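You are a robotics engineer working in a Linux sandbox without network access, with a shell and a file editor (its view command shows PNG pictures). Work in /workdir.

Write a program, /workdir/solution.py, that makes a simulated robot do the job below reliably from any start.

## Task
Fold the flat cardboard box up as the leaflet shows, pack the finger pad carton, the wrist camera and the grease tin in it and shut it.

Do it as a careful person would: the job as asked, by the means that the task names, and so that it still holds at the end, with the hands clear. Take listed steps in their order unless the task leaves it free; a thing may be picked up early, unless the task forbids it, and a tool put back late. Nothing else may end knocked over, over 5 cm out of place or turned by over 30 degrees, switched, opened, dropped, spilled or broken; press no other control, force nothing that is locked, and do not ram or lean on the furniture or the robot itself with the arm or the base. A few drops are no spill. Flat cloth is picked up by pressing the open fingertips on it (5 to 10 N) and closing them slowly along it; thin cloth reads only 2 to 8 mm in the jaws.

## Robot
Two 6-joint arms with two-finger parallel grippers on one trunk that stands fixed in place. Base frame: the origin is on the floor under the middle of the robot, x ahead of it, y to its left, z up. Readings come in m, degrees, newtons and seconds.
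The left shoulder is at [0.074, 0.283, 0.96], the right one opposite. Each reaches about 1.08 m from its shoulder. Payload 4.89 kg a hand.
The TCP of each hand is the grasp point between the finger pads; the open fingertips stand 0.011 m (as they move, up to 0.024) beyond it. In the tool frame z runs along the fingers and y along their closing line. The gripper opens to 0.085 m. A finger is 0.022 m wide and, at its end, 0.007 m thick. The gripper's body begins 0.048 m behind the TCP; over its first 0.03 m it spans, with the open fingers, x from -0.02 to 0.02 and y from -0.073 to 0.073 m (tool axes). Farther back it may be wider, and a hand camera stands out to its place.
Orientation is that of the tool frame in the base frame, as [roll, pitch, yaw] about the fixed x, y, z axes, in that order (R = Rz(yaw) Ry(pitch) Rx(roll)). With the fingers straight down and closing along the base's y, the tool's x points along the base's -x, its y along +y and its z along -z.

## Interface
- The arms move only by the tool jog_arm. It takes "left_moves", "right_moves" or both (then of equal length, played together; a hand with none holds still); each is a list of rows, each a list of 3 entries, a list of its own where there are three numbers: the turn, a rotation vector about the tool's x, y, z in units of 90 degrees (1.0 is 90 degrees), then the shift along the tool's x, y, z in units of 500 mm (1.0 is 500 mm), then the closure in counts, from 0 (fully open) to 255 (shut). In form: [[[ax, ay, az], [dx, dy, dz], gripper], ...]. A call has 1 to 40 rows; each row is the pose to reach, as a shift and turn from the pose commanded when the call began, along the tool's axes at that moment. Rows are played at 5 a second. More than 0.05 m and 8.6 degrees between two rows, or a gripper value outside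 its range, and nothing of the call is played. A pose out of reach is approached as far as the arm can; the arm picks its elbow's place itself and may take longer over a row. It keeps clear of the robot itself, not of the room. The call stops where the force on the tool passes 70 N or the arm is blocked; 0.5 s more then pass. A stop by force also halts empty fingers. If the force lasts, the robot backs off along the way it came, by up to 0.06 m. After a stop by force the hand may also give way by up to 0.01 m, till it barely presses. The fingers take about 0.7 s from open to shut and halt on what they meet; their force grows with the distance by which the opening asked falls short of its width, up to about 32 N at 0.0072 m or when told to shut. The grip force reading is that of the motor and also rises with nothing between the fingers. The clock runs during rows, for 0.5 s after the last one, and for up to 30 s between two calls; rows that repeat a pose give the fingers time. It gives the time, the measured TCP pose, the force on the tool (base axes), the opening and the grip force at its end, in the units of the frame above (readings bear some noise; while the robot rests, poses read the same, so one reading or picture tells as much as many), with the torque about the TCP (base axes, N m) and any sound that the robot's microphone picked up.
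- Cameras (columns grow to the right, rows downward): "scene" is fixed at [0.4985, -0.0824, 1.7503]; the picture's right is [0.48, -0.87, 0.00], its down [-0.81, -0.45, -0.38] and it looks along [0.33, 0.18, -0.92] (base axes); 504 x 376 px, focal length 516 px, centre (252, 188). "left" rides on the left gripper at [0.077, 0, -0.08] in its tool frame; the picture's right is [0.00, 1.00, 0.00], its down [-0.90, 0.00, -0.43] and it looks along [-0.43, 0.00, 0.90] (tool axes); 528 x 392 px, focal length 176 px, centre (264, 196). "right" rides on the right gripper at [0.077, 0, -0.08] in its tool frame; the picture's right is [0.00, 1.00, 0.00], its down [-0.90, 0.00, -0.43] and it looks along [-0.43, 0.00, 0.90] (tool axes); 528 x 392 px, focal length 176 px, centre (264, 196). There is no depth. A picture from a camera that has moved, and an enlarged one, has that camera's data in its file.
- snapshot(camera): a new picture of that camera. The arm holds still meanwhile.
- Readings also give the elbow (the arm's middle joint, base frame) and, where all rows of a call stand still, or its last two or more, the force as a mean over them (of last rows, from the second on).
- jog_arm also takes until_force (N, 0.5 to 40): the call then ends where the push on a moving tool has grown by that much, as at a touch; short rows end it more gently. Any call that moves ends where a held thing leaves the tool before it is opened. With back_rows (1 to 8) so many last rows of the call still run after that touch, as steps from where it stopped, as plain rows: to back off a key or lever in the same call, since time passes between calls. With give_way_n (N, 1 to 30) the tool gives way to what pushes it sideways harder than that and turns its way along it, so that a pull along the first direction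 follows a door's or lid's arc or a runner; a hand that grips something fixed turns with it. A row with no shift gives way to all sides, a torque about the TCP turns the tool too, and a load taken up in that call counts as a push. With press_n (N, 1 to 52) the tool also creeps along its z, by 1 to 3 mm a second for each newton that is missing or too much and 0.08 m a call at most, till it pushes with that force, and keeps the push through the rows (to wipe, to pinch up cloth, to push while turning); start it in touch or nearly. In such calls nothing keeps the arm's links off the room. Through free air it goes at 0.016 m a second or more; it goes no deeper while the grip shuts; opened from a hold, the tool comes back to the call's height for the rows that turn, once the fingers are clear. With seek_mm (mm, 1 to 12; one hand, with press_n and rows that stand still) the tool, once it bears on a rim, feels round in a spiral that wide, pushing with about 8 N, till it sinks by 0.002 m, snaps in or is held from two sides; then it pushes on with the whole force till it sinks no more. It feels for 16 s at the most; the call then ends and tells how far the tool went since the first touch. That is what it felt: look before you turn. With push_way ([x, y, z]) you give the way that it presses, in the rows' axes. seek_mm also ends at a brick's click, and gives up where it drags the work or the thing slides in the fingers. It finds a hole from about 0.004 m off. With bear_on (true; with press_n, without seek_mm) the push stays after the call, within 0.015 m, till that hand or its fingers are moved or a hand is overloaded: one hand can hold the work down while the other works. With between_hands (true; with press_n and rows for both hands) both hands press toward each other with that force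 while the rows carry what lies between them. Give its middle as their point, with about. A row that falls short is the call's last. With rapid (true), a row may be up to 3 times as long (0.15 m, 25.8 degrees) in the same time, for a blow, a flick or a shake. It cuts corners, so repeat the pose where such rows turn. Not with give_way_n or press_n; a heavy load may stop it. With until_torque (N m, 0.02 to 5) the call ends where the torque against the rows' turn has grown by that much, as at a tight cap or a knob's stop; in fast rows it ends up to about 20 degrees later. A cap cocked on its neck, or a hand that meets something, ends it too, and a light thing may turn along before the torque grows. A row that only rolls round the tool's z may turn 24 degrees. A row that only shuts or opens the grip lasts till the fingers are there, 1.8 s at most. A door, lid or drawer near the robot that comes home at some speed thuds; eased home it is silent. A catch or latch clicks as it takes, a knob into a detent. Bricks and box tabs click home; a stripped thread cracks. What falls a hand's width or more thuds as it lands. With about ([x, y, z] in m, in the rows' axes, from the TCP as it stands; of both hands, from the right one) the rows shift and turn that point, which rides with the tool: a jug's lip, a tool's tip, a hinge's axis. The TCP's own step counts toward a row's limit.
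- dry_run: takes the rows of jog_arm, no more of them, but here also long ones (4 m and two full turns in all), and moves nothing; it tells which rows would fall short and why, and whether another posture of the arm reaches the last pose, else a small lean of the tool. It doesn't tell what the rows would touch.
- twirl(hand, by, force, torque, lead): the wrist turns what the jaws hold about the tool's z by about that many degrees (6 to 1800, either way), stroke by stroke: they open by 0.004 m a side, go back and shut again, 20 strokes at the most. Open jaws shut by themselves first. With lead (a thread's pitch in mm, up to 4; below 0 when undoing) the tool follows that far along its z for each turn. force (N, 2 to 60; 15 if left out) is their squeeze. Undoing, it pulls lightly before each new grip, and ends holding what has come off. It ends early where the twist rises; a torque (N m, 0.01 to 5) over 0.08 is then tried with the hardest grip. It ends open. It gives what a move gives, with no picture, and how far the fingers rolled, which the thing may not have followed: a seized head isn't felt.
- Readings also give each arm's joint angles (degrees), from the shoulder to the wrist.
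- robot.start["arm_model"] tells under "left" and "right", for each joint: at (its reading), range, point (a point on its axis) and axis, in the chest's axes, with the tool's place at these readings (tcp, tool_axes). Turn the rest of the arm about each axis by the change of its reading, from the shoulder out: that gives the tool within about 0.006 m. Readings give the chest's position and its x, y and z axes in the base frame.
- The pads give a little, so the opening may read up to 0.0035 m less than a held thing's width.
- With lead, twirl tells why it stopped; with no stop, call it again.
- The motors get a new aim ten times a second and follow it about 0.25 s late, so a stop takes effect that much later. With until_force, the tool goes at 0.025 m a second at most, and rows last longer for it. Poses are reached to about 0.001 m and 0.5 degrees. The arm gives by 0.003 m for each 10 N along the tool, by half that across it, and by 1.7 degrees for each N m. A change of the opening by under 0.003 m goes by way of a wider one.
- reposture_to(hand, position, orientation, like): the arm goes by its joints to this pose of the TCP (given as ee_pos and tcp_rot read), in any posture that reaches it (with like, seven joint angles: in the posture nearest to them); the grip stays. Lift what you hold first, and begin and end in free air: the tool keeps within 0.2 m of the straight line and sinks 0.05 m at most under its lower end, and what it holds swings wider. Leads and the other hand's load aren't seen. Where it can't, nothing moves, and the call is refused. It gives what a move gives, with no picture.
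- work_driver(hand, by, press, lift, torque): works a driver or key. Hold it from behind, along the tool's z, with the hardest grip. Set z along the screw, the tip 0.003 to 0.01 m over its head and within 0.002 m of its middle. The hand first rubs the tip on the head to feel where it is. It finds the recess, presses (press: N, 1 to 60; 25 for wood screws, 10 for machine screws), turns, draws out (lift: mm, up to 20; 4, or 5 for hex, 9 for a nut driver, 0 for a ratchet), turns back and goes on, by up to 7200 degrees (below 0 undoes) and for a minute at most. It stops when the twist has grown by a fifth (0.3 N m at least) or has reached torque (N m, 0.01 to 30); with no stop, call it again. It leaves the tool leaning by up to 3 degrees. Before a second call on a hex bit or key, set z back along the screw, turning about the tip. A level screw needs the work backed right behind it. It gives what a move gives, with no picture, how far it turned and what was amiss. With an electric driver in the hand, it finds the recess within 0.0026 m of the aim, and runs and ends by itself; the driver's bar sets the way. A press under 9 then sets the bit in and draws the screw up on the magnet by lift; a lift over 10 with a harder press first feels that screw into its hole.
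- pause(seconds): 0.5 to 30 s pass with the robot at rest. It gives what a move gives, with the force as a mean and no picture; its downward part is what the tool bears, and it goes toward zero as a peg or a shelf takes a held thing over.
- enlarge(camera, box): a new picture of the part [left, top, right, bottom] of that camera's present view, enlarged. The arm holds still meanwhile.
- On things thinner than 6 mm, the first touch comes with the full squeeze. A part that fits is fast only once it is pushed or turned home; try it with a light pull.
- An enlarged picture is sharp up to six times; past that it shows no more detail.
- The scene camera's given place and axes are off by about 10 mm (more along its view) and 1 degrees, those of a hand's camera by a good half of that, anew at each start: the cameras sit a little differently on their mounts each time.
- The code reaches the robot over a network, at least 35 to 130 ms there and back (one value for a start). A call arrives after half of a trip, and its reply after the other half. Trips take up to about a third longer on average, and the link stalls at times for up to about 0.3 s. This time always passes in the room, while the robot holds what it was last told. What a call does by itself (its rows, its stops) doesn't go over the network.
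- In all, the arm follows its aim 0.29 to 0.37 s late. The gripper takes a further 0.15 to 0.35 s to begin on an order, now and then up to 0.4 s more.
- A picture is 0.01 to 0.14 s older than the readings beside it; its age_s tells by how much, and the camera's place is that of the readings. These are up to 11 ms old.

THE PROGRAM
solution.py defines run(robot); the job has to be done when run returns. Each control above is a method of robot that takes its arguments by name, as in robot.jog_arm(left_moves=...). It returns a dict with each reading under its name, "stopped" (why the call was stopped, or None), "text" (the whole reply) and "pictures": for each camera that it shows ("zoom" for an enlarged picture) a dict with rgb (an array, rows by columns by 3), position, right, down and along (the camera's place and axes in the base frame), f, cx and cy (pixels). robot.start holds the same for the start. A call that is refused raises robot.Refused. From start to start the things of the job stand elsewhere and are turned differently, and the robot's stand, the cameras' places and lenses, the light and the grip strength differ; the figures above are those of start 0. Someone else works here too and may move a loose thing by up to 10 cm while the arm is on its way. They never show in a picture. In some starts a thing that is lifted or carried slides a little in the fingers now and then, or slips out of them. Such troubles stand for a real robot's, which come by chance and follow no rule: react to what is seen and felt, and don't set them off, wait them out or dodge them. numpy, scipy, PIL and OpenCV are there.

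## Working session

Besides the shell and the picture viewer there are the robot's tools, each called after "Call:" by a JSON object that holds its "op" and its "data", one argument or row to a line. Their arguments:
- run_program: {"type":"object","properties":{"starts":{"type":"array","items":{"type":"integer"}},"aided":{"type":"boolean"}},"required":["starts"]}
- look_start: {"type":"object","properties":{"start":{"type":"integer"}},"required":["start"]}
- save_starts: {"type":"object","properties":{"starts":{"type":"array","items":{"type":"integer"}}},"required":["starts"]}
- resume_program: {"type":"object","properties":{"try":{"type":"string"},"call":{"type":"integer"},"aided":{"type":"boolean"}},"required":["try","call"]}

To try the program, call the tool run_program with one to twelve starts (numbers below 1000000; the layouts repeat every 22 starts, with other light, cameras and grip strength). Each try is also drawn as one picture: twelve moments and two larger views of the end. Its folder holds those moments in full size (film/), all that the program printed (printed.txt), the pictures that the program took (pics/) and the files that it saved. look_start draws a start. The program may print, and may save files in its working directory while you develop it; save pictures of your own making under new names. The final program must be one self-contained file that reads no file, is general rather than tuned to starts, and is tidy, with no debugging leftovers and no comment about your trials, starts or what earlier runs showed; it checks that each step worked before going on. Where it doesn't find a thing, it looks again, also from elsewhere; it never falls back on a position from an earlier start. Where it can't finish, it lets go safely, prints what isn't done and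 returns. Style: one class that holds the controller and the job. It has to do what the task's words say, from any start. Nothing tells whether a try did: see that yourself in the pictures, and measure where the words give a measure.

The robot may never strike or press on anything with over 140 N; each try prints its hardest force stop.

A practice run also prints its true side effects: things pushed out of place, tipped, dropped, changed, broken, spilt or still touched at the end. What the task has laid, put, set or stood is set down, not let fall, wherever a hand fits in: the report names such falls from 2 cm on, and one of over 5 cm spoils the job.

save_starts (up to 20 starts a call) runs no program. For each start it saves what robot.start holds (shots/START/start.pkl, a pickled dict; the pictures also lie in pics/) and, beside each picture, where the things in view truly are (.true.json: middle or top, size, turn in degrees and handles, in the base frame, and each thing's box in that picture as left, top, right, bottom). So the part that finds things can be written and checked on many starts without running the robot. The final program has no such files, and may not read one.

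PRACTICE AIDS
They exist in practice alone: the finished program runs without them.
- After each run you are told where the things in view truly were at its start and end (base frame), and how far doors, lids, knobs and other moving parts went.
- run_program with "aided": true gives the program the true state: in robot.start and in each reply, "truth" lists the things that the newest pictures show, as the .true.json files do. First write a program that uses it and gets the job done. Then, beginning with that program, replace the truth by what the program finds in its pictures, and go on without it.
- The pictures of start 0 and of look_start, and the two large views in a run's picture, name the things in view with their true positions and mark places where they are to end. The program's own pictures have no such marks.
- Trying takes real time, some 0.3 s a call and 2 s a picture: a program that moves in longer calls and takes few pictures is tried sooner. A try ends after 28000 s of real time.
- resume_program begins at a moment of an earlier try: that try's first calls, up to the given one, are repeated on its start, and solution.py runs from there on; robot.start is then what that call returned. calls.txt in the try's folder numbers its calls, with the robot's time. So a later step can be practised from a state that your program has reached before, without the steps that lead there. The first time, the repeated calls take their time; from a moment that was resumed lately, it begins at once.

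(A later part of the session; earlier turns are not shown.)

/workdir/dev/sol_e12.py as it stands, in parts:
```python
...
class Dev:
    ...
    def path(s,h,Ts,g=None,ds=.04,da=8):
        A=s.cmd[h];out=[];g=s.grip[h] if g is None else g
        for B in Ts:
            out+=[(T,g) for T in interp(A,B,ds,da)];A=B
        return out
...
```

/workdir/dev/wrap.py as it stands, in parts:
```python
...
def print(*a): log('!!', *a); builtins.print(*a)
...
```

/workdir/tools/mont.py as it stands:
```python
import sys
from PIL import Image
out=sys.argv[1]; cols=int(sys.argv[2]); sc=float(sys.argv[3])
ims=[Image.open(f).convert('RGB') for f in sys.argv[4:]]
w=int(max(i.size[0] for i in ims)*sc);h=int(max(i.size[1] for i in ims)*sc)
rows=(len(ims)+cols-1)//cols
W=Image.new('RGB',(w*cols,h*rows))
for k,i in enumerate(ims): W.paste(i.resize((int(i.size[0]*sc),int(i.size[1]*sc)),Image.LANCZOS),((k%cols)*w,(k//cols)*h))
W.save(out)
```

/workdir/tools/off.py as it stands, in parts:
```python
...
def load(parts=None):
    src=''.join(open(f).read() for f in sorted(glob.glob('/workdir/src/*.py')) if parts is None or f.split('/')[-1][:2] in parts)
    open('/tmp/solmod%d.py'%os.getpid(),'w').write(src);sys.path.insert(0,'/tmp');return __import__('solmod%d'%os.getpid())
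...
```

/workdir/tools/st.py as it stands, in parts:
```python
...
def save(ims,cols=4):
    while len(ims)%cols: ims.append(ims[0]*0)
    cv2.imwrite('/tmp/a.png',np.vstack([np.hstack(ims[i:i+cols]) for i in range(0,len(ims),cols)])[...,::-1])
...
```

Call:
{"op": "run_program", "data": {
  "starts": [25,40,42,43],
  "aided": true
}}

```text
start 25: the program ran to its end; ended at 1150 s after 519 calls; force stops 0; side effects: none; picture: runs/035_start25/film.png
truly, at the start (base frame, m): flat cardboard box middle [0.772, 0.081, 0.741], turned 64.0 degrees; finger pad carton middle [0.981, -0.083, 0.75], turned 68.0 degrees; flat cardboard box inside top [0.771, 0.082, 0.743], turned 64.0 degrees; wrist camera middle [0.902, -0.267, 0.749], turned 57.0 degrees; grease tin middle [1.084, -0.147, 0.749], turned 161.0 degrees; flat cardboard box right lid wing middle [0.619, 0.277, 0.741], turned to 0.0 degrees (shut 90.0, open 0.0); flat cardboard box right back ear middle [0.724, 0.237, 0.741], turned to 0.0 degrees (shut 90.0, open 0.0); flat cardboard box lid middle [0.574, 0.179, 0.741], turned to 0.0 degrees (shut 90.0, open 0.0); flat cardboard box back wall middle [0.671, 0.131, 0.741], turned to -0.0 degrees (shut 90.0, open 0.0); flat cardboard box lid flap middle [0.481, 0.225, 0.741], turned to 0.0 degrees (shut 90.0, open 0.0); flat cardboard box right side middle [0.825, 0.187, 0.741], turned to 0.0 degrees (shut 90.0, open 0.0); flat cardboard box left lid wing middle [0.523, 0.084, 0.741], turned to 0.0 degrees (shut 90.0, open 0.0); flat cardboard box left back ear middle [0.619, 0.025, 0.741], turned to 0.0 degrees (shut 90.0, open 0.0); flat cardboard box left side middle [0.72, -0.025, 0.741], turned to 0.0 degrees (shut 90.0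, open 0.0); flat cardboard box right front ear middle [0.925, 0.136, 0.741], turned to -0.0 degrees (shut 90.0, open 0.0); flat cardboard box front wall middle [0.874, 0.03, 0.741], turned to -0.0 degrees (shut 90.0, open 0.0)
truly, at the end (base frame, m): flat cardboard box middle [0.67, 0.082, 0.741], turned 46.0 degrees; finger pad carton middle [0.684, 0.137, 0.753], turned 136.0 degrees; flat cardboard box inside top [0.668, 0.083, 0.743], turned 46.0 degrees; wrist camera middle [0.604, 0.088, 0.752], turned -135.0 degrees; grease tin middle [1.069, -0.156, 0.749], turned 140.0 degrees; flat cardboard box lid flap middle [0.47, 0.275, 0.87], turned to 47.0 degrees (shut 90.0, open 0.0); flat cardboard box left lid wing middle [0.468, 0.156, 0.824], turned to 89.6 degrees (shut 90.0, open 0.0); flat cardboard box lid middle [0.522, 0.224, 0.804], turned to 10.8 degrees (shut 90.0, open 0.0); flat cardboard box right lid wing middle [0.589, 0.281, 0.824], turned to 89.5 degrees (shut 90.0, open 0.0); flat cardboard box left side middle [0.606, 0.015, 0.768], turned to 88.6 degrees (shut 90.0, open 0.0); flat cardboard box left back ear middle [0.562, 0.098, 0.769], turned to 80.0 degrees (shut 90.0, open 0.0); flat cardboard box back wall middle [0.59, 0.159, 0.751], turned to 21.5 degrees (shut 90.0, open 0.0); flat cardboard box wall top middle [0.73, 0.024, 0.795], turned to 79.2 degrees (shut 90.0, open 0.0); flat cardboard box right back ear middle [0.651, 0.188, 0.769], turned to 81.9 degrees (shut 90.0, open 0.0); flat cardboard box inner wall middle [0.727, 0.026, 0.77], turned to 99.9 degrees (shut 90.0, open 0.0); flat cardboard box front wall middle [0.732, 0.021, 0.768], turned to 89.6 degrees (shut 90.0, open 0.0)
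truly, parts that move: flat cardboard box right lid wing turns from 90 (shut) to 0 (open) degrees: 0 at the start, 0 to 169.1 on the way, 89.5 at the end; flat cardboard box right back ear turns from 90 (shut) to 0 (open) degrees: 0 at the start, -33 to 131.5 on the way, 81.9 at the end; flat cardboard box lid turns from 90 (shut) to 0 (open) degrees: 0 at the start, -0.6 to 30.2 on the way, 10.8 at the end; flat cardboard box back wall turns from 90 (shut) to 0 (open) degrees: -0 at the start, -1.5 to 22.6 on the way, 21.5 at the end; flat cardboard box lid flap turns from 90 (shut) to 0 (open) degrees: 0 at the start, 0 to 112.3 on the way, 47 at the end; flat cardboard box right side turns from 90 (shut) to 0 (open) degrees: 0 at the start, 0 to 149.1 on the way, 88.6 at the end; flat cardboard box left lid wing turns from 90 (shut) to 0 (open) degrees: 0 at the start, 0 to 171.9 on the way, 89.6 at the end; flat cardboard box left back ear turns from 90 (shut) to 0 (open) degrees: 0 at the start, -57.3 to 131.8 on the way, 80 at the end
packing the grease tin: the grease tin is not where it was
packing the grease tin: the fingers came down on the grease tin
packing the grease tin: the grease tin is not where it was
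packing the grease tin: the fingers came down on the grease tin
Stopped: packing the grease tin fails again and again. Not done: packing the grease tin, shutting the lid

start 40: the program ran to its end; ended at 39 s after 21 calls; force stops 0; side effects: none; picture: runs/035_start40/film.png
truly, at the start (base frame, m): flat cardboard box middle [0.701, 0.275, 0.741], turned 58.0 degrees; finger pad carton middle [0.89, 0.094, 0.75], turned 38.0 degrees; flat cardboard box inside top [0.7, 0.276, 0.743], turned 58.0 degrees; wrist camera middle [0.873, -0.067, 0.749], turned 162.0 degrees; grease tin middle [1.049, 0.109, 0.749], turned -9.0 degrees; flat cardboard box right back ear middle [0.669, 0.435, 0.741], turned to 0.0 degrees (shut 90.0, open 0.0); flat cardboard box back wall middle [0.605, 0.336, 0.741], turned to -0.0 degrees (shut 90.0, open 0.0); flat cardboard box right lid wing middle [0.569, 0.486, 0.741], turned to 0.0 degrees (shut 90.0, open 0.0); flat cardboard box lid middle [0.514, 0.393, 0.741], turned to 0.0 degrees (shut 90.0, open 0.0); flat cardboard box right side middle [0.764, 0.375, 0.741], turned to 0.0 degrees (shut 90.0, open 0.0); flat cardboard box lid flap middle [0.427, 0.449, 0.741], turned to 0.0 degrees (shut 90.0, open 0.0); flat cardboard box left lid wing middle [0.454, 0.304, 0.741], turned to 0.0 degrees (shut 90.0, open 0.0); flat cardboard box left front ear middle [0.733, 0.115, 0.741], turned to -0.0 degrees (shut 90.0, open 0.0); flat cardboard box left back ear middle [0.543, 0.236, 0.741], turned to 0.0 degrees (shut 90.0, open 0.0); tennis ball middle [0.961, -0.002, 0.777], turned -35.0 degrees; flat cardboard box left side middle [0.638, 0.175, 0.741], turned to 0.0 degrees (shut 90.0, open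 0.0)
truly, at the end (base frame, m): flat cardboard box middle [0.701, 0.275, 0.741], turned 58.0 degrees; finger pad carton middle [0.89, 0.094, 0.75], turned 38.0 degrees; flat cardboard box inside top [0.7, 0.276, 0.743], turned 58.0 degrees; wrist camera middle [0.873, -0.067, 0.749], turned 162.0 degrees; grease tin middle [1.049, 0.109, 0.749], turned -9.0 degrees; flat cardboard box left lid wing middle [0.454, 0.304, 0.741], turned to 0.0 degrees (shut 90.0, open 0.0); flat cardboard box left back ear middle [0.543, 0.236, 0.741], turned to 0.0 degrees (shut 90.0, open 0.0); flat cardboard box left side middle [0.638, 0.175, 0.741], turned to 0.0 degrees (shut 90.0, open 0.0); flat cardboard box left front ear middle [0.733, 0.115, 0.741], turned to -0.0 degrees (shut 90.0, open 0.0); flat cardboard box lid middle [0.514, 0.393, 0.741], turned to 0.0 degrees (shut 90.0, open 0.0); flat cardboard box back wall middle [0.605, 0.336, 0.741], turned to -0.0 degrees (shut 90.0, open 0.0); flat cardboard box lid flap middle [0.427, 0.449, 0.741], turned to 0.0 degrees (shut 90.0, open 0.0); flat cardboard box front wall middle [0.797, 0.215, 0.741], turned to -0.0 degrees (shut 90.0, open 0.0); flat cardboard box wall top middle [0.822, 0.199, 0.741], turned to -0.0 degrees (shut 90.0, open 0.0); flat cardboard box right lid wing middle [0.569, 0.486, 0.741], turned to 0.0 degrees (shut 90.0, open 0.0)
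truly, parts that move: flat cardboard box right back ear turns from 90 (shut) to 0 (open) degrees: 0 at the start, 0 to 0 on the way, 0 at the end; flat cardboard box back wall turns from 90 (shut) to 0 (open) degrees: -0 at the start, -0 to -0 on the way, -0 at the end; flat cardboard box right lid wing turns from 90 (shut) to 0 (open) degrees: 0 at the start, 0 to 0 on the way, 0 at the end; flat cardboard box lid turns from 90 (shut) to 0 (open) degrees: 0 at the start, 0 to 0 on the way, 0 at the end; flat cardboard box right side turns from 90 (shut) to 0 (open) degrees: 0 at the start, 0 to 0 on the way, 0 at the end; flat cardboard box lid flap turns from 90 (shut) to 0 (open) degrees: 0 at the start, 0 to 0 on the way, 0 at the end; flat cardboard box left lid wing turns from 90 (shut) to 0 (open) degrees: 0 at the start, 0 to 0 on the way, 0 at the end; flat cardboard box left front ear turns from 90 (shut) to 0 (open) degrees: -0 at the start, -0 to -0 on the way, -0 at the end
Stopped: the box does not look as it should. Not done: folding, packing and shutting the box

start 42: the program ran to its end; ended at 1314 s after 580 calls; force stops 0; side effects: none; picture: runs/035_start42/film.png
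truly, at the start (base frame, m): flat cardboard box middle [0.761, 0.161, 0.741], turned 71.0 degrees; finger pad carton middle [0.878, -0.151, 0.75], turned 139.0 degrees; flat cardboard box inside top [0.76, 0.162, 0.743], turned 71.0 degrees; wrist camera middle [0.813, -0.077, 0.749], turned -59.0 degrees; grease tin middle [1.034, 0.138, 0.749], turned 41.0 degrees; flat cardboard box lid middle [0.552, 0.231, 0.741], turned to -0.0 degrees (shut 90.0, open 0.0); flat cardboard box right lid wing middle [0.583, 0.334, 0.741], turned to 0.0 degrees (shut 90.0, open 0.0); flat cardboard box lid flap middle [0.453, 0.264, 0.741], turned to 0.0 degrees (shut 90.0, open 0.0); flat cardboard box back wall middle [0.654, 0.197, 0.741], turned to -0.0 degrees (shut 90.0, open 0.0); flat cardboard box left lid wing middle [0.514, 0.13, 0.741], turned to 0.0 degrees (shut 90.0, open 0.0); flat cardboard box right back ear middle [0.692, 0.309, 0.741], turned to 0.0 degrees (shut 90.0, open 0.0); flat cardboard box left back ear middle [0.617, 0.085, 0.741], turned to 0.0 degrees (shut 90.0, open 0.0); flat cardboard box left side middle [0.724, 0.049, 0.741], turned to 0.0 degrees (shut 90.0, open 0.0); flat cardboard box right side middle [0.799, 0.273, 0.741], turned to -0.0 degrees (shut 90.0, open 0.0); flat cardboard box left front ear middle [0.831, 0.013, 0.741], turned to -0.0 degrees (shut 90.0, open 0.0); tennis ball middle [0.97, -0.044, 0.777], turned -25.0 degrees
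truly, at the end (base frame, m): flat cardboard box middle [0.645, 0.161, 0.741], turned 39.0 degrees; finger pad carton middle [0.591, 0.163, 0.753], turned -51.0 degrees; flat cardboard box inside top [0.644, 0.162, 0.743], turned 39.0 degrees; wrist camera middle [0.655, 0.226, 0.752], turned -141.0 degrees; grease tin middle [1.034, 0.138, 0.749], turned 41.0 degrees; flat cardboard box lid flap middle [0.473, 0.375, 0.874], turned to 46.1 degrees (shut 90.0, open 0.0); flat cardboard box left lid wing middle [0.455, 0.258, 0.826], turned to 88.6 degrees (shut 90.0, open 0.0); flat cardboard box lid middle [0.518, 0.319, 0.807], turned to 12.2 degrees (shut 90.0, open 0.0); flat cardboard box right lid wing middle [0.591, 0.367, 0.826], turned to 90.3 degrees (shut 90.0, open 0.0); flat cardboard box left side middle [0.574, 0.103, 0.768], turned to 88.7 degrees (shut 90.0, open 0.0); flat cardboard box left back ear middle [0.542, 0.189, 0.769], turned to 83.2 degrees (shut 90.0, open 0.0); flat cardboard box wall top middle [0.698, 0.096, 0.795], turned to 80.3 degrees (shut 90.0, open 0.0); flat cardboard box back wall middle [0.576, 0.247, 0.751], turned to 21.8 degrees (shut 90.0, open 0.0); flat cardboard box right back ear middle [0.639, 0.269, 0.769], turned to 80.3 degrees (shut 90.0, open 0.0); flat cardboard box inner wall middle [0.695, 0.099, 0.77], turned to 98.8 degrees (shut 90.0, open 0.0); flat cardboard box front wall middle [0.7, 0.093, 0.768], turned to 89.5 degrees (shut 90.0, open 0.0)
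truly, parts that move: flat cardboard box lid turns from 90 (shut) to 0 (open) degrees: -0 at the start, -0.4 to 29.8 on the way, 12.2 at the end; flat cardboard box right lid wing turns from 90 (shut) to 0 (open) degrees: 0 at the start, 0 to 169.5 on the way, 90.3 at the end; flat cardboard box lid flap turns from 90 (shut) to 0 (open) degrees: 0 at the start, 0 to 112.9 on the way, 46.1 at the end; flat cardboard box back wall turns from 90 (shut) to 0 (open) degrees: -0 at the start, -1.3 to 22.6 on the way, 21.8 at the end; flat cardboard box left lid wing turns from 90 (shut) to 0 (open) degrees: 0 at the start, 0 to 167.1 on the way, 88.6 at the end; flat cardboard box right back ear turns from 90 (shut) to 0 (open) degrees: 0 at the start, -40 to 132.7 on the way, 80.3 at the end; flat cardboard box left back ear turns from 90 (shut) to 0 (open) degrees: 0 at the start, -45.4 to 134.3 on the way, 83.2 at the end; flat cardboard box left side turns from 90 (shut) to 0 (open) degrees: 0 at the start, 0 to 152.4 on the way, 88.7 at the end
rolling the front wall: SABOTAGE
packing the wrist camera: the wrist camera does not show where it was set down
packing the wrist camera: the wrist camera is not to be found
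packing the wrist camera: the wrist camera is not to be found
packing the wrist camera: the wrist camera is not to be found
packing the wrist camera: the wrist camera is not to be found
packing the wrist camera: the wrist camera is not to be found
Stopped: packing the wrist camera fails again and again. Not done: packing the wrist camera, packing the grease tin, shutting the lid

start 43: the program ran to its end; ended at 1402 s after 674 calls; force stops 0; side effects: none; picture: runs/035_start43/film.png
truly, at the start (base frame, m): flat cardboard box middle [0.623, 0.107, 0.741], turned 67.0 degrees; finger pad carton middle [0.741, -0.111, 0.75], turned 101.0 degrees; flat cardboard box inside top [0.622, 0.107, 0.743], turned 67.0 degrees; wrist camera middle [0.94, 0.07, 0.749], turned 158.0 degrees; grease tin middle [0.876, 0.01, 0.749], turned -156.0 degrees; flat cardboard box right back ear middle [0.567, 0.26, 0.741], turned to 0.0 degrees (shut 90.0, open 0.0); housing ring middle [0.986, -0.322, 0.755], turned -45.0 degrees; tennis ball middle [0.923, -0.113, 0.777], turned -9.0 degrees; flat cardboard box left front ear middle [0.68, -0.046, 0.741], turned to -0.0 degrees (shut 90.0, open 0.0); flat cardboard box right lid wing middle [0.46, 0.295, 0.741], turned to 0.0 degrees (shut 90.0, open 0.0); flat cardboard box right side middle [0.67, 0.215, 0.741], turned to 0.0 degrees (shut 90.0, open 0.0); odds dish middle [0.923, -0.113, 0.753], turned -9.0 degrees; box leaflet middle [0.927, 0.363, 0.873], turned -36.0 degrees; flat cardboard box back wall middle [0.519, 0.152, 0.741], turned to -0.0 degrees (shut 90.0, open 0.0); flat cardboard box right front ear middle [0.773, 0.17, 0.741], turned to -0.0 degrees (shut 90.0, open 0.0);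 flat cardboard box lid middle [0.42, 0.195, 0.741], turned to -0.0 degrees (shut 90.0, open 0.0)
truly, at the end (base frame, m): flat cardboard box middle [0.646, 0.164, 0.741], turned 40.0 degrees; finger pad carton middle [0.595, 0.165, 0.753], turned -51.0 degrees; flat cardboard box inside top [0.645, 0.165, 0.743], turned 40.0 degrees; wrist camera middle [0.654, 0.237, 0.752], turned -141.0 degrees; grease tin middle [0.701, 0.174, 0.752], turned -116.0 degrees; flat cardboard box lid flap middle [0.456, 0.393, 0.822], turned to 63.4 degrees (shut 90.0, open 0.0); flat cardboard box left lid wing middle [0.442, 0.273, 0.796], turned to 88.2 degrees (shut 90.0, open 0.0); flat cardboard box left back ear middle [0.541, 0.191, 0.769], turned to 82.1 degrees (shut 90.0, open 0.0); flat cardboard box left side middle [0.575, 0.105, 0.768], turned to 88.7 degrees (shut 90.0, open 0.0); flat cardboard box right lid wing middle [0.577, 0.384, 0.796], turned to 89.6 degrees (shut 90.0, open 0.0); flat cardboard box lid middle [0.508, 0.331, 0.776], turned to 7.9 degrees (shut 90.0, open 0.0); flat cardboard box back wall middle [0.574, 0.251, 0.746], turned to 9.9 degrees (shut 90.0, open 0.0); flat cardboard box wall top middle [0.699, 0.1, 0.795], turned to 80.9 degrees (shut 90.0, open 0.0); flat cardboard box right back ear middle [0.639, 0.271, 0.769], turned to 82.3 degrees (shut 90.0, open 0.0); flat cardboard box inner wall middle [0.696, 0.103, 0.769], turned to 98.2 degrees (shut 90.0, open 0.0); flat cardboard box front wall middle [0.701, 0.097, 0.768], turned to 89.5 degrees (shut 90.0, open 0.0)
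truly, parts that move: flat cardboard box right back ear turns from 90 (shut) to 0 (open) degrees: 0 at the start, -44.8 to 132.5 on the way, 82.3 at the end; flat cardboard box left front ear turns from 90 (shut) to 0 (open) degrees: -0 at the start, -51.1 to 133 on the way, 89.8 at the end; flat cardboard box right lid wing turns from 90 (shut) to 0 (open) degrees: 0 at the start, 0 to 172 on the way, 89.6 at the end; flat cardboard box right side turns from 90 (shut) to 0 (open) degrees: 0 at the start, 0 to 152.4 on the way, 88.7 at the end; flat cardboard box back wall turns from 90 (shut) to 0 (open) degrees: -0 at the start, -2.1 to 58.2 on the way, 9.9 at the end; flat cardboard box right front ear turns from 90 (shut) to 0 (open) degrees: -0 at the start, -44.9 to 133.1 on the way, 89.7 at the end; flat cardboard box lid turns from 90 (shut) to 0 (open) degrees: -0 at the start, -0.3 to 29.1 on the way, 7.9 at the end; flat cardboard box lid flap turns from 90 (shut) to 0 (open) degrees: 0 at the start, 0 to 109 on the way, 63.4 at the end
rolling the front wall: SABOTAGE
shutting the lid: the hand came down on the lid
folding the flap: the box has moved
shutting the lid: the hand came down on the lid
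folding the flap: the box has moved
Stopped: the box does not look as it should. Not done: shutting the lid
```

```bash
cd /workdir; sed 's/  */ /g' runs/035_start40/log.txt | cut -c1-150; echo; awk '/^raising/{f=1} f' runs/035_start43/log.txt | sed 's/  */ /g' | grep -v "close 0.[789]\|hold\| way" | cut -c1-130; echo; awk '/^packing the grease/{f=1} f' runs/035_start25/log.txt | sed 's/  */ /g' | grep -v "look\| way"| cut -c1-130; grep -h "slide\|MOVED\|click" runs/035_start*/log.txt | sed 's/  */ /g' | cut -c1-100
```

```text
 look #21 0.53 [ 3.2 -7.4 -0.5] ASTRAY
!! Stopped: the box does not look as it should. Not done: folding, packing and shutting the box
end calls 21 pics 15 time 38 real 79 cpu 22 mem 338

raising the lid #401 t=873
 f#416 l [ 0.3 301.3 20.8] [-2.1 -3. 3.8] 
 f#418 l [ -0.3 204.8 191.1] [1.8 1.9 3.1] 
 look #426 0.99 [-0.4 -1. -0.1] flap=46(47) lid=11(12) bw=22(22) 
packing the finger pad carton #426 t=926
 carry left lean 0 span 44 [-40. 36.] [ -2. 0.5 -179.8]
 packed [-63.5 -1.9 -19.2 68.3]
 look #449 0.99 [-0.5 -0.9 -0. ] 
packing the wrist camera #449 t=970
 carry left lean 15 span 30 [43. 52.] [ -2.2 0.2 -178.6]
 packed [22.1 33.3 75.9 66.6]
 look #472 0.99 [-0.4 -1. 0. ] 
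packing the grease tin #472 t=1009
 carry left lean 8 span 46 [ 45.9 -28. ] [ -1.2 0.2 157.9]
 packed [ 24.2 -53. 70.2 -7. ]
 look #495 0.98 [-0.2 -1.3 -0.1] 
shutting the lid #495 t=1050
!! shutting the lid: the hand came down on the lid
 look #516 0.95 [ 0.1 -1.5 -0.2] 
folding the flap #516 t=1083
 close 0.47 [ 0.1 1. -0.2] moved [0. 0. 0.]
!! folding the flap: the box has moved
 look #537 0.87 [-0.1 -0.8 -0.1] lid=3(13) bw=1(-2) 
raising the lid #537 t=1119
 f#554 l [ 0.4 203.4 191.2] [-1.4 1.7 2.8] 
 look #562 0.97 [ 0.1 -0.7 -0.1] lid=8(9) bw=26(25) 
shutting the lid #562 t=1172
!! shutting the lid: the hand came down on the lid
 look #583 0.94 [ 0. -0.6 0. ] 
folding the flap #583 t=1208
 close 0.00 [-0.3 0. -0. ] moved [0. 0. 0.]
!! folding the flap: the box has moved
 look #604 0.85 [ 0.2 -0.9 0.2] lid=3(12) bw=0(-1) 
raising the lid #604 t=1246
 f#619 l [ -0.2 301. 19.3] [-1.4 -4.8 0.8] 
 look #629 0.96 [-0.4 -0.5 0.1] lid=8(9) bw=18(17) 
shutting the lid #629 t=1296
 look #674 0.25 MOVED [-97.9 124.9 -2.9] [ -3.7 159.7 -2.5] flap=63(90) bw=10(90) ASTRAY
!! Stopped: the box does not look as it should. Not done: shutting the lid
end calls 674 pics 198 time 1402 real 2192 cpu 241 mem 424

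packing the grease tin #447 t=983
 drag
 packed False
packing the grease tin #459 t=1012
 carry right lean 0 span 46 [-48. -28.] [-167.3 -37.4 -180.1]
!! packing the grease tin: the grease tin is not where it was
packing the grease tin #468 t=1028
 carry right lean 39 span 46 [ -89.9 -356.3] None
!! packing the grease tin: the fingers came down on the grease tin
packing the grease tin #483 t=1062
 drag
 packed False
packing the grease tin #495 t=1091
 carry right lean 0 span 46 [-48. -28.] [-167. -39.7 -145.6]
!! packing the grease tin: the grease tin is not where it was
packing the grease tin #504 t=1113
 carry right lean 48 span 46 [ -89.4 -342.8] None
!! packing the grease tin: the fingers came down on the grease tin
packing the grease tin #519 t=1150
!! Stopped: packing the grease tin fails again and again. Not done: packing the grease tin, shutting the lid
end calls 519 pics 154 time 1150 real 1647 cpu 204 mem 498
 slide left n [-100. 0. -16.]
 #280 ['heard: click, click']
 slide left n [-120. 0. -32.]
 #310 ['heard: click, click']
 look #319 0.98 MOVED [ 5.2 -1.5 -1.7] [-0.8 -0.7 0.2] ns=89(90) nfe=90(90) wt=81(90) iw=98(90) fw=9
 slide left n [ 20. 60. -24.]
 #308 ['heard: click, click']
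 look #317 0.98 MOVED [ 5.5 0.1 -2.8] [ 0.1 -0.5 -0.2] ns=89(90) nfe=90(90) wt=82(90) iw=97(90) fw=9
 look #674 0.25 MOVED [-97.9 124.9 -2.9] [ -3.7 159.7 -2.5] flap=63(90) bw=10(90) ASTRAY
```

```bash
cd /workdir && ls runs/035_start40/pics/*.png | tr '\n' ' ' | sed 's/runs.035_start40.pics.//g'; python tools/mont.py /tmp/a.png 3 0.7 $(ls runs/035_start40/pics/*.png | head -9)
```

```text
000_left.png 000_right.png 000_scene.png 001_scene.png 002_left.png 003_right.png 008_scene.png 009_left.png 010_right.png 011_scene.png 012_left.png 013_right.png 017_scene.png 018_left.png 019_right.png 023_scene.png 024_left.png 025_right.png 
```

View /tmp/a.png

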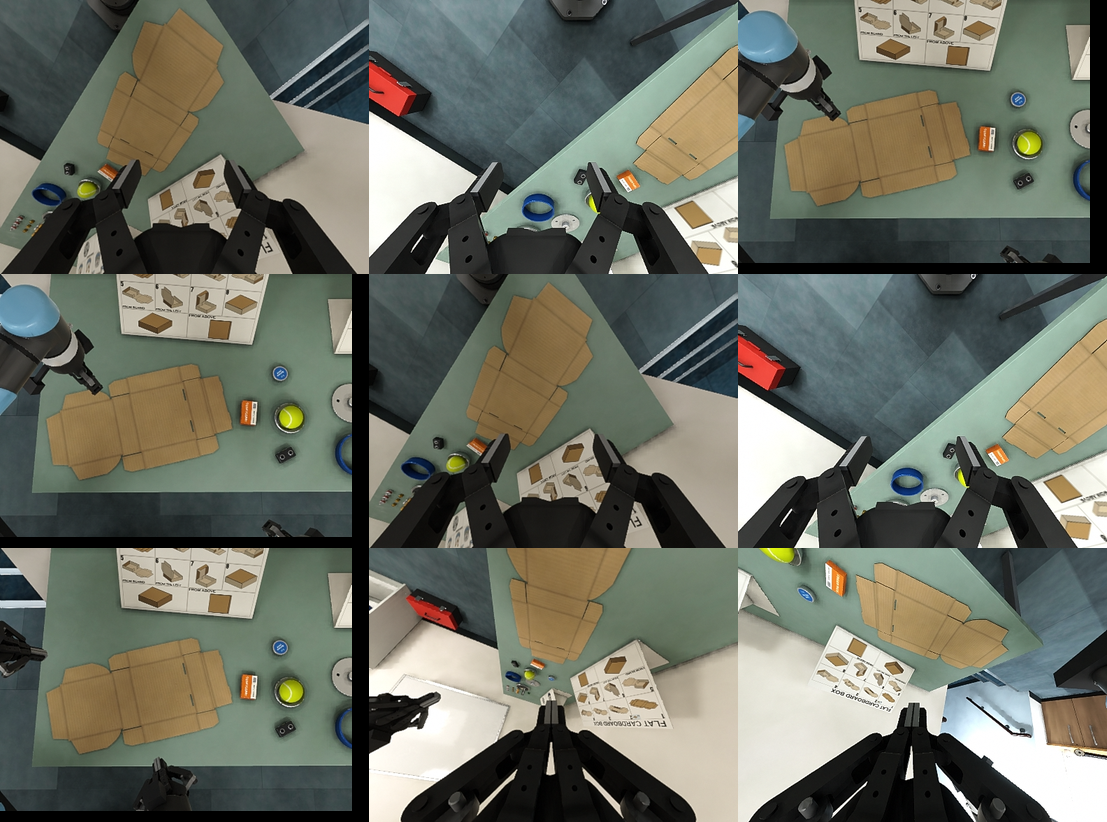

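```bash
cd /workdir && python - <<'E'
import pickle
for c in (516,583):
    d=pickle.load(open('/workdir/runs/035_start43/v0%d_look.pkl'%c,'rb'));print({k:round(v) for k,v in d['bends'].items() if k in('back wall','lid','flap')})
E
awk '/^packing the wrist/{f=1} f' runs/035_start42/log.txt | sed 's/  */ /g' | head -5| cut -c1-130; ls runs/035_start42/pics/*.png | tail -42 | head -12 | sed 's/.*pics.//' | tr '\n' ' '; echo;  ls runs/035_start25/pics/*.png | tail -32 | sed 's/.*pics.//' | tr '\n' ' '; sed -n '447,459p;468,483p' runs/035_start25/calls.txt | awk '{printf "%s:%s%s ",$1,$2,substr($4,1,1)}'
```

```text
{'flap': 38, 'back wall': 21, 'lid': 14}
{'flap': 37, 'back wall': 23, 'lid': 12}
packing the wrist camera #452 t=998
 way wrist camera 18
 carry right lean 0 span 30 [48. 44.] [0.4 2. 0.9]
 close 0.98 [-1. 0.9 0.1] moved [-0.6 1.1 -0. ]
!! packing the wrist camera: the wrist camera does not show where it was set down
542_left.png 543_scene.png 546_right.png 547_scene.png 550_left.png 551_scene.png 555_scene.png 556_left.png 557_right.png 559_right.png 560_scene.png 563_left.png 
480_right.png 482_scene.png 483_left.png 484_right.png 488_right.png 494_scene.png 495_left.png 496_right.png 500_right.png 503_scene.png 504_left.png 505_right.png 507_right.png 508_scene.png 513_right.png 518_scene.png 519_left.png 520_right.png 524_right.png 530_scene.png 531_left.png 532_right.png 536_right.png 539_scene.png 540_left.png 541_right.png 543_right.png 544_scene.png 549_right.png 554_scene.png 555_left.png 556_right.png 447:983.0s 448:993.2j 449:994.9j 450:995.8j 451:995.9s 452:998.6j 453:1004.9j 454:1006.5j 455:1007.9j 456:1012.1j 457:1012.2s 458:1012.3s 459:1012.4s 468:1027.8s 469:1037.6j 470:1037.6s 471:1037.7s 472:1044.9j 473:1050.0j 474:1051.5j 475:1052.5j 476:1052.5s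 477:1054.1j 478:1056.1j 479:1057.6j 480:1062.2j 481:1062.3s 482:1062.4s 483:1062.5s 
```

```bash
cd /workdir && f42=$(ls runs/035_start42/pics/*.png | grep -E "/(49[0-9]|50[0-9]|51[0-2])_" | sed 's/.*pics.//' | tr '\n' ' '); echo $f42; python - <<'E'
from PIL import Image
import glob,os
g=sorted(glob.glob('runs/035_start42/pics/*_right.png'))
# the single right picture that follows a left/right pair
al=sorted(os.path.basename(f) for f in glob.glob('runs/035_start42/pics/*.png'))
i=[k for k in range(2,len(al)-1) if al[k].endswith('right.png') and al[k-1].endswith('right.png') and al[k-2].endswith('left.png') and al[k+1].endswith('scene.png')]
print([al[k] for k in i])
k=[k for k in i if al[k]<'520'][-1]
fs=['runs/035_start42/pics/'+al[k],'runs/035_start42/pics/'+al[k+1],'runs/035_start25/pics/480_right.png','runs/035_start25/pics/513_right.png']
W=Image.new('RGB',(1056,784))
for k,f in enumerate(fs): W.paste(Image.open(f).convert('RGB'),((k%2)*528,(k//2)*392))
W.save('/tmp/a.png');print(fs)
E
```

```text
490_scene.png 491_left.png 492_right.png 496_right.png 504_left.png 505_right.png 511_right.png
['488_right.png', '511_right.png', '517_right.png', '538_right.png', '559_right.png', '580_right.png', '601_right.png']
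['runs/035_start42/pics/517_right.png', 'runs/035_start42/pics/518_scene.png', 'runs/035_start25/pics/480_right.png', 'runs/035_start25/pics/513_right.png']
```

View /tmp/a.png

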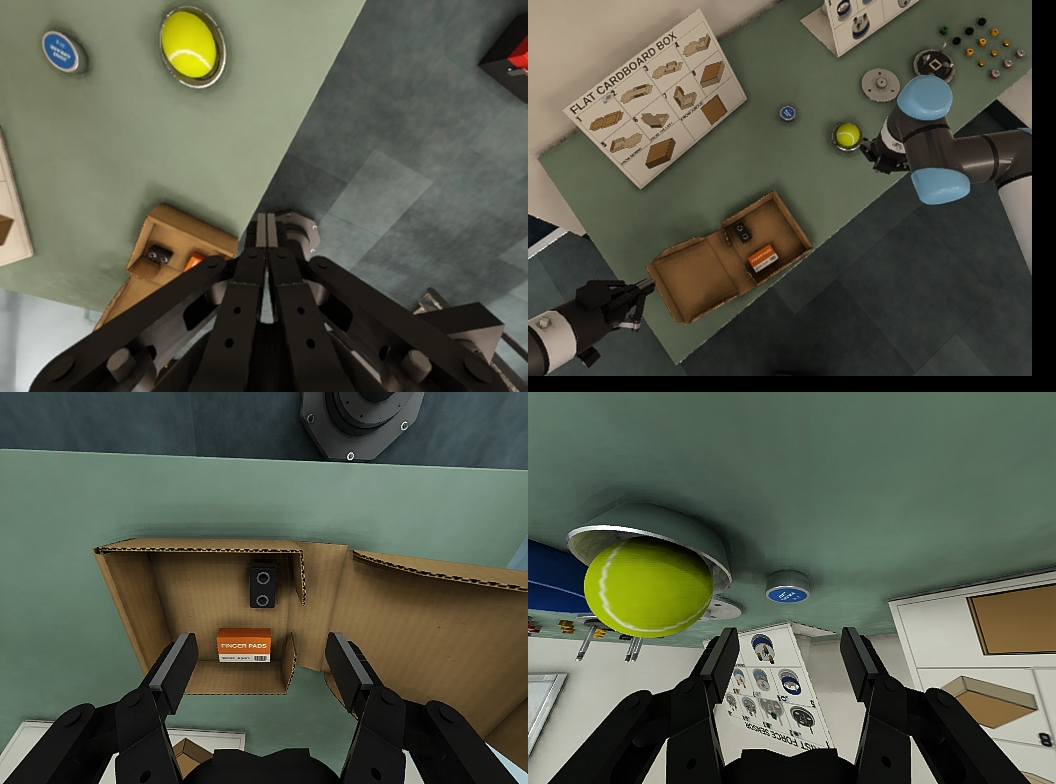

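```bash
cd /workdir && wc -l src/*.py && cat src/00_head.py
```

```text
  301 src/00_head.py
  128 src/05_paths.py
  168 src/10_init.py
  373 src/20_vision.py
  118 src/30_plan.py
  476 src/40_job.py
 1564 total
"""Folds a flat mailer box, packs three things into it and shuts it.

The card springs back, so each crease is bent well past its place by one hand
while the other holds the box down. Every step is written in the box's own
frame: the origin lies on the table under the middle of the box's floor, y
points to the lid and x to the far side. Before each step the box is measured
with the cameras and, if the arms have no room for the step, slid to where they
have. Lengths are in metres, angles in degrees, forces in newtons.
"""
import itertools
import re
from collections import Counter, namedtuple
from functools import partial

import cv2
import numpy as np
from scipy.optimize import least_squares
from scipy.spatial.transform import Rotation

X, Y, Z = np.eye(3)
HANDS = ('left', 'right')
OTHER = {'left': 'right', 'right': 'left'}
ARM_BASE = {'left': np.array([0.06, 0.42, 0.96]), 'right': np.array([0.06, -0.42, 0.96])}
WIDE = 0.0853    # the jaws' full opening
AMPLE = 0.018    # a margin of so much leaves nothing to be wished
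TRIES = 6        # so often a step is tried
TABLE = 0.74     # height of the table top
CARD = 0.003     # thickness of the card
WALL = 0.0565    # height of the finished box
FREE_HEIGHTS = (0.13, 0.19, 0.075, 0.26, 0.34)  # where the TCP may cross the table, the best first
CARRY_HEIGHTS = (0.095, 0.13, 0.19, 0.26)       # the same with a thing in the hand
SIDES = {'near': -1, 'far': 1}
ENDS = {'front': -1, 'back': 1}

# The board of the leaflet's easel: half its width, how far back its top leans, its height.
EASEL = (0.21, 0.135, 0.265)
EASEL_DEPTH = 0.193

# The things to pack: their length, width and height, and the colour that they are told by.
THINGS = {
    'finger pad carton': ((0.070, 0.044, 0.020), 'orange'),
    'wrist camera': ((0.052, 0.030, 0.019), 'black'),
    'grease tin': ((0.046, 0.046, 0.019), 'blue'),
}

# The grid on which the table and what stands on it are mapped.
CELL, LEVEL = 0.005, 0.01
GRID = np.stack(np.meshgrid(np.arange(0, 1.5, CELL), np.arange(-1.1, 0.9, CELL), [TABLE], indexing='ij'), -1)[:, :, 0]


def make_panels():
    """The flat blank: name -> (parent, a point of the hinge, the way out from it, corners)."""
    panels = {}

    def add(name, parent, hinge, outward, corners, signs=(1, 1)):
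        corners = np.array([(x * signs[0], y * signs[1], 1.5) for x, y in corners]) / 1000
        panels[name] = (parent, outward * hinge / 1000 + Z * CARD / 2, outward, corners)

    def band(y0, half0, y1, half1):
        return [(-half0, y0), (half0, y0), (half1, y1), (-half1, y1)]

    add('floor', None, 0, Y, band(-86.5, 91.5, 86.5, 91.5))
    add('front wall', 'floor', 86.5, -Y, band(-86.5, 91.5, -140, 91.5))
    add('wall top', 'front wall', 140, -Y, band(-140, 88.5, -146.5, 88.5))
    add('inner wall', 'wall top', 146.5, -Y, band(-146.5, 88, -196.5, 86))
    add('back wall', 'floor', 86.5, Y, band(86.5, 91.5, 139.7, 91.5))
    add('lid', 'back wall', 139.7, Y, band(139.7, 87, 302.5, 87))
    add('flap', 'lid', 302.5, Y, band(302.5, 81.5, 347, 70))
    for side, sx in SIDES.items():
        add(f'{side} side', 'floor', 91.5, sx * X, [(91.5, -83.2), (144.5, -83.2), (144.5, 83.2), (91.5, 83.2)], (sx, 1))
        add(f'{side} tab', 'inner wall', 196.5, -Y, [(34, 196.5), (67, 196.5), (67, 199.3), (34, 199.3)], (sx, -1))
        add(f'{side} wing', 'lid', 87, sx * X,
            [(87, 146), (95, 147.5), (103, 153), (112, 163), (122, 178), (132, 195), (132, 279), (87, 296)], (sx, 1))
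        for end, sy in ENDS.items():
            add(f'{side} {end} ear', f'{side} side', 83.2, sy * Y,
                [(95, 83.2), (142.5, 83.2), (142.5, 122), (133, 142.2), (95, 142.2)], (sx, sy))
    return panels


PANELS = make_panels()
TRAY = dict.fromkeys(['front wall', 'wall top', 'inner wall', 'near side', 'far side', 'near front ear', 'far front ear'], 90)
SHUT = dict.fromkeys(['back wall', 'lid', 'flap', 'near wing', 'far wing'], 90)
FLOOR_ROOM = np.array([(-0.074, -0.064), (0.074, 0.072)])  # where things leave the lid's wings and flap free


# ---------------------------------------------------------------- geometry

def unit(vector):
    return vector / np.linalg.norm(vector, axis=-1, keepdims=True)


def ramp(value, zero, one):
    return np.clip((value - zero) / (one - zero), 0, 1)


def swing(start, toward, angle):
    """The direction `start`, turned by `angle` toward a direction square to it."""
    return start * np.cos(np.radians(angle)) + toward * np.sin(np.radians(angle))


def turn(axis, angle):
    return Rotation.from_rotvec(unit(axis) * angle, degrees=True).as_matrix()


def pose(position, rotation=np.eye(3)):
    frame = np.eye(4)
    frame[:3, :3], frame[:3, 3] = rotation, position
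    return frame


def lying(places):
    """Frames on the table for places given as (x, y, yaw)."""
    x, y, yaw = np.moveaxis(np.asarray(places, float), -1, 0)
    cos, sin = np.cos(np.radians(yaw)), np.sin(np.radians(yaw))
    frames = np.tile(pose(Z * TABLE), x.shape + (1, 1))
    frames[..., 0, 0], frames[..., 0, 1], frames[..., 0, 3] = cos, -sin, x
    frames[..., 1, 0], frames[..., 1, 1], frames[..., 1, 3] = sin, cos, y
    return frames


def carry(frames, points):
    """Points given in one frame, or in each of many, in the frame outside."""
    return np.asarray(points) @ np.swapaxes(frames[..., :3, :3], -1, -2) + frames[..., None, :3, 3]


def lattice(*axes):
    return np.stack(np.meshgrid(*axes, indexing='ij'), -1).reshape(-1, len(axes))


def glide(start, goal, step, step_angle=8):
    """Evenly spaced poses after `start` up to `goal`."""
    shift = goal[:3, 3] - start[:3, 3]
    twist = Rotation.from_matrix(start[:3, :3].T @ goal[:3, :3]).as_rotvec(degrees=True)
    count = int(max(np.linalg.norm(shift) / step, np.linalg.norm(twist) / step_angle)) + 1
    return [pose(start[:3, 3] + shift * t, start[:3, :3] @ Rotation.from_rotvec(twist * t, degrees=True).as_matrix())
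            for t in np.linspace(0, 1, count + 1)[1:]]


def rim(corners, step):
    """Points along a polygon's edges, and the edge's direction at each."""
    points, ways = [], []
    for start, end in zip(corners, np.roll(corners, -1, axis=0)):
        count = int(np.linalg.norm(end - start) / step) + 1
        points += [start + (end - start) * (k + 0.5) / count for k in range(count)]
        ways += [unit(end - start)] * count
    return np.array(points), np.array(ways)


def inset(corners, points):
    """How far points lie inside a convex polygon, seen from above."""
    edges = unit(np.roll(corners, -1, axis=0)[:, :2] - corners[:, :2])
    normals = edges[:, ::-1] * (-1, 1)
    normals *= np.sign(((corners.mean(0) - corners)[:, :2] * normals).sum(1))[:, None]
    return (points[..., :2] @ normals.T - (corners[:, :2] * normals).sum(1)).min(-1)


# ---------------------------------------------------------------- the box

def panel_frames(bends):
    """For each panel, the frame that takes its flat points to where the bent creases put them."""
    frames = {None: np.eye(4)}
    for name, (parent, hinge, outward, _) in PANELS.items():
        frames[name] = frames[parent]
        if bends.get(name):
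            rotation = turn(np.cross(outward, Z), bends[name])
            frames[name] = frames[parent] @ pose(hinge - rotation @ hinge, rotation)
    return frames


def panel_points(bends, step=0.015, names=PANELS):
    """Points spread over the panels, in the box's frame."""
    frames, points = panel_frames(bends), []
    for name in names:
        corners = PANELS[name][3]
        low, high = corners.min(0), corners.max(0)
        flat = lattice(np.arange(low[0] + step / 2, high[0], step), np.arange(low[1] + step / 2, high[1], step), [CARD / 2])
        points.append(carry(frames[name], np.r_[flat[inset(corners, flat) > 0], corners]))
    return np.concatenate(points)


# ---------------------------------------------------------------- the robot

def tool(camera_side, lean=0, lean_to=X):
    """Fingers down with the camera to one side, and the wrist leaning over toward `lean_to`."""
    return turn(np.cross(Z, lean_to), lean) @ np.column_stack([camera_side, np.cross(camera_side, Z), -Z])


def finger_reach(width):
    """How far the fingertips stand beyond the TCP; they swing forward as the jaws shut."""
    return 0.011 + 0.94 * (np.sqrt(0.05706 ** 2 - (width / 2 - 0.005) ** 2) - 0.043)


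def tip(point, rotation, width=0.0, lead=np.zeros(3)):
    """A waypoint (TCP pose, opening) with the fingertips at `point`: their middle, or their edge toward `lead`."""
    edge = np.clip(8 * lead @ rotation[:, :2], -1, 1) * (0.011, width / 2 + 0.007)
    return pose(point - rotation @ np.append(edge, finger_reach(width)), rotation), width


def shifted(waypoint, shift):
    return pose(shift) @ waypoint[0], waypoint[1]


def hand_balls(width):
    """Balls (x, y, z, radius) round the hand in its own frame, from the fingertips back."""
    reach, half = finger_reach(width), width / 2
    pairs = [(half + 0.002, reach - 0.012, 0.012), (half + 0.003, reach - 0.034, 0.016),
             (0.016 + 0.8 * half, -0.038, 0.019), (0.054, -0.068, 0.023)]
    return np.array([(0, sign * y, z, radius) for y, z, radius in pairs for sign in (-1, 1)] + [
        (0, 0, -0.075, 0.03), (0.08, 0, -0.09, 0.028), (0.05, 0, -0.11, 0.022), (-0.04, 0, -0.096, 0.024)] + [
        (0, 0, z, 0.042) for z in np.linspace(-0.115, -0.275, 5)])


def arm_body(hand, tcp, width):
    """Balls round an arm for TCP poses: their centres, their radii, and the slack to the limits of reach."""
    side, base = (1 if hand == 'left' else -1), ARM_BASE[hand]
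    wrist = tcp[..., :3, 3] - 0.242 * tcp[..., :3, 2]
    out = wrist - base
    radial = np.hypot(out[..., 0], out[..., 1])
    pan = (np.arctan2(out[..., 1], out[..., 0]) + side * np.arcsin(np.minimum(0.134 / radial, 1)))[..., None]
    ahead = np.cos(pan) * X + np.sin(pan) * Y
    inward = side * np.cross(ahead, Z)
    link = unit(side * np.cross(inward, tcp[..., :3, 2]))
    joint = wrist - 0.1 * link
    forward, up = ((joint - base) * ahead).sum(-1), (joint - base)[..., 2]
    span = np.hypot(forward, up)
    raised = np.arccos(np.clip((span ** 2 + 0.425 ** 2 - 0.392 ** 2) / (2 * 0.425 * span), -1, 1))
    pitch = (np.arctan2(up, forward) + raised)[..., None]
    elbow = base + 0.425 * (np.cos(pitch) * ahead + np.sin(pitch) * Z)
    roll = np.arctan2((tcp[..., :3, 1] * link).sum(-1), -(tcp[..., :3, 0] * link).sum(-1))
    slack = np.minimum.reduce([0.803 - span, span - 0.18, radial - 0.255, tcp[..., 0, 3] - 0.21, wrist[..., 0] - 0.19,
                               (170 - np.degrees(np.abs(roll))) * 0.003])
    housing = joint - 0.127 * inward
    arm = [(joint + link * t, 0.043) for t in (-0.028, 0.015, 0.058)] + [(joint - inward * t, 0.043) for t in (0.04, 0.08)]
    arm += [(housing + (elbow - housing) * t, 0.056) for t in np.linspace(0, 1, 7)[:-1]] + [(elbow, 0.065)]
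    arm += [(base + 0.138 * inward + (elbow - base) * t, 0.066) for t in np.linspace(0, 1, 6)]
    balls = hand_balls(width)
    centres = np.concatenate([carry(tcp, balls[:, :3]), np.stack([centre for centre, _ in arm], -2)], -2)
    return centres, np.append(balls[:, 3], [radius for _, radius in arm]), slack


def gap(centres, radii, other_centres, other_radii):
    """The least distance between two sets of balls."""
    squares = ((centres ** 2).sum(-1)[..., :, None] + (other_centres ** 2).sum(-1)[..., None, :]
               - 2 * centres @ np.swapaxes(other_centres, -1, -2))
    return (np.sqrt(np.abs(squares)) - radii[:, None] - other_radii).min((-1, -2))


def hand_gap(points, waypoint, first=4):
    """How far the hand, from its ball `first` on (the fingers are 0 to 3), stays from points."""
    balls = hand_balls(waypoint[1])[first:]
    return gap(carry(waypoint[0], balls[:, :3]), balls[:, 3], points, np.zeros(len(points)))


def clear_of(points, waypoints):
    return [waypoint for waypoint in waypoints if hand_gap(points, waypoint) > 0.005]


# ---------------------------------------------------------------- pictures

def project(view, points):
    local = (points - view['eye'][:3, 3]) @ view['eye'][:3, :3]
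    return local[..., :2] / np.maximum(local[..., 2:], 1e-3) * view['f'] + view['centre']


def sample(image, pixels):
    """The image's values at pixels of any shape; zero outside of it."""
    flat = np.clip(pixels, -9, 9999).astype(np.float32).reshape(-1, 2)
    rows = np.resize(flat, (len(flat) // 1024 + 1, 1024, 2))
    values = cv2.remap(np.asarray(image, np.float32), rows, None, cv2.INTER_LINEAR)
    return values.ravel()[:len(flat)].reshape(pixels.shape[:-1])


def silhouette(view, place, bends, scale=1):
    """Where the box shows in a view, as a mask."""
    mask = np.zeros(np.multiply(view['clear'].shape, scale), np.uint8)
    frames = panel_frames(bends)
    for name, (*_, corners) in PANELS.items():
        solid = np.r_[corners - Z * CARD / 2, corners + Z * CARD / 2]
        pixels = np.clip(project(view, carry(lying(place) @ frames[name], solid)), -4000, 4000)
        cv2.fillConvexPoly(mask, cv2.convexHull(np.int32(pixels * scale * 16)), 1, shift=4)
    return mask


def best_place(clues, middle, span, step):
    """The place (x, y, yaw) near `middle` where points fall best on images, and its score.

    A clue is (view, image, points); it scores the image's mean over the points."""
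    def score(places):
        frames = lying(places)
        return sum(sample(image, project(view, carry(frames, points))).mean(-1) for view, image, points in clues)

    step = np.array(step, float)
    places = middle + lattice(*[np.arange(-(s // d), s // d + 1) * d for s, d in zip(span, step)])
    for _ in range(5):
        scores = np.concatenate([score(places[i:i + 2000]) for i in range(0, len(places), 2000)])
        best = places[np.argsort(-scores)[:24]]
        step /= 2
        places = np.unique((best[:, None] + lattice(*[(-1, 0, 1)] * 3) * step).reshape(-1, 3).round(6), axis=0)
    return best[0], scores.max()
```

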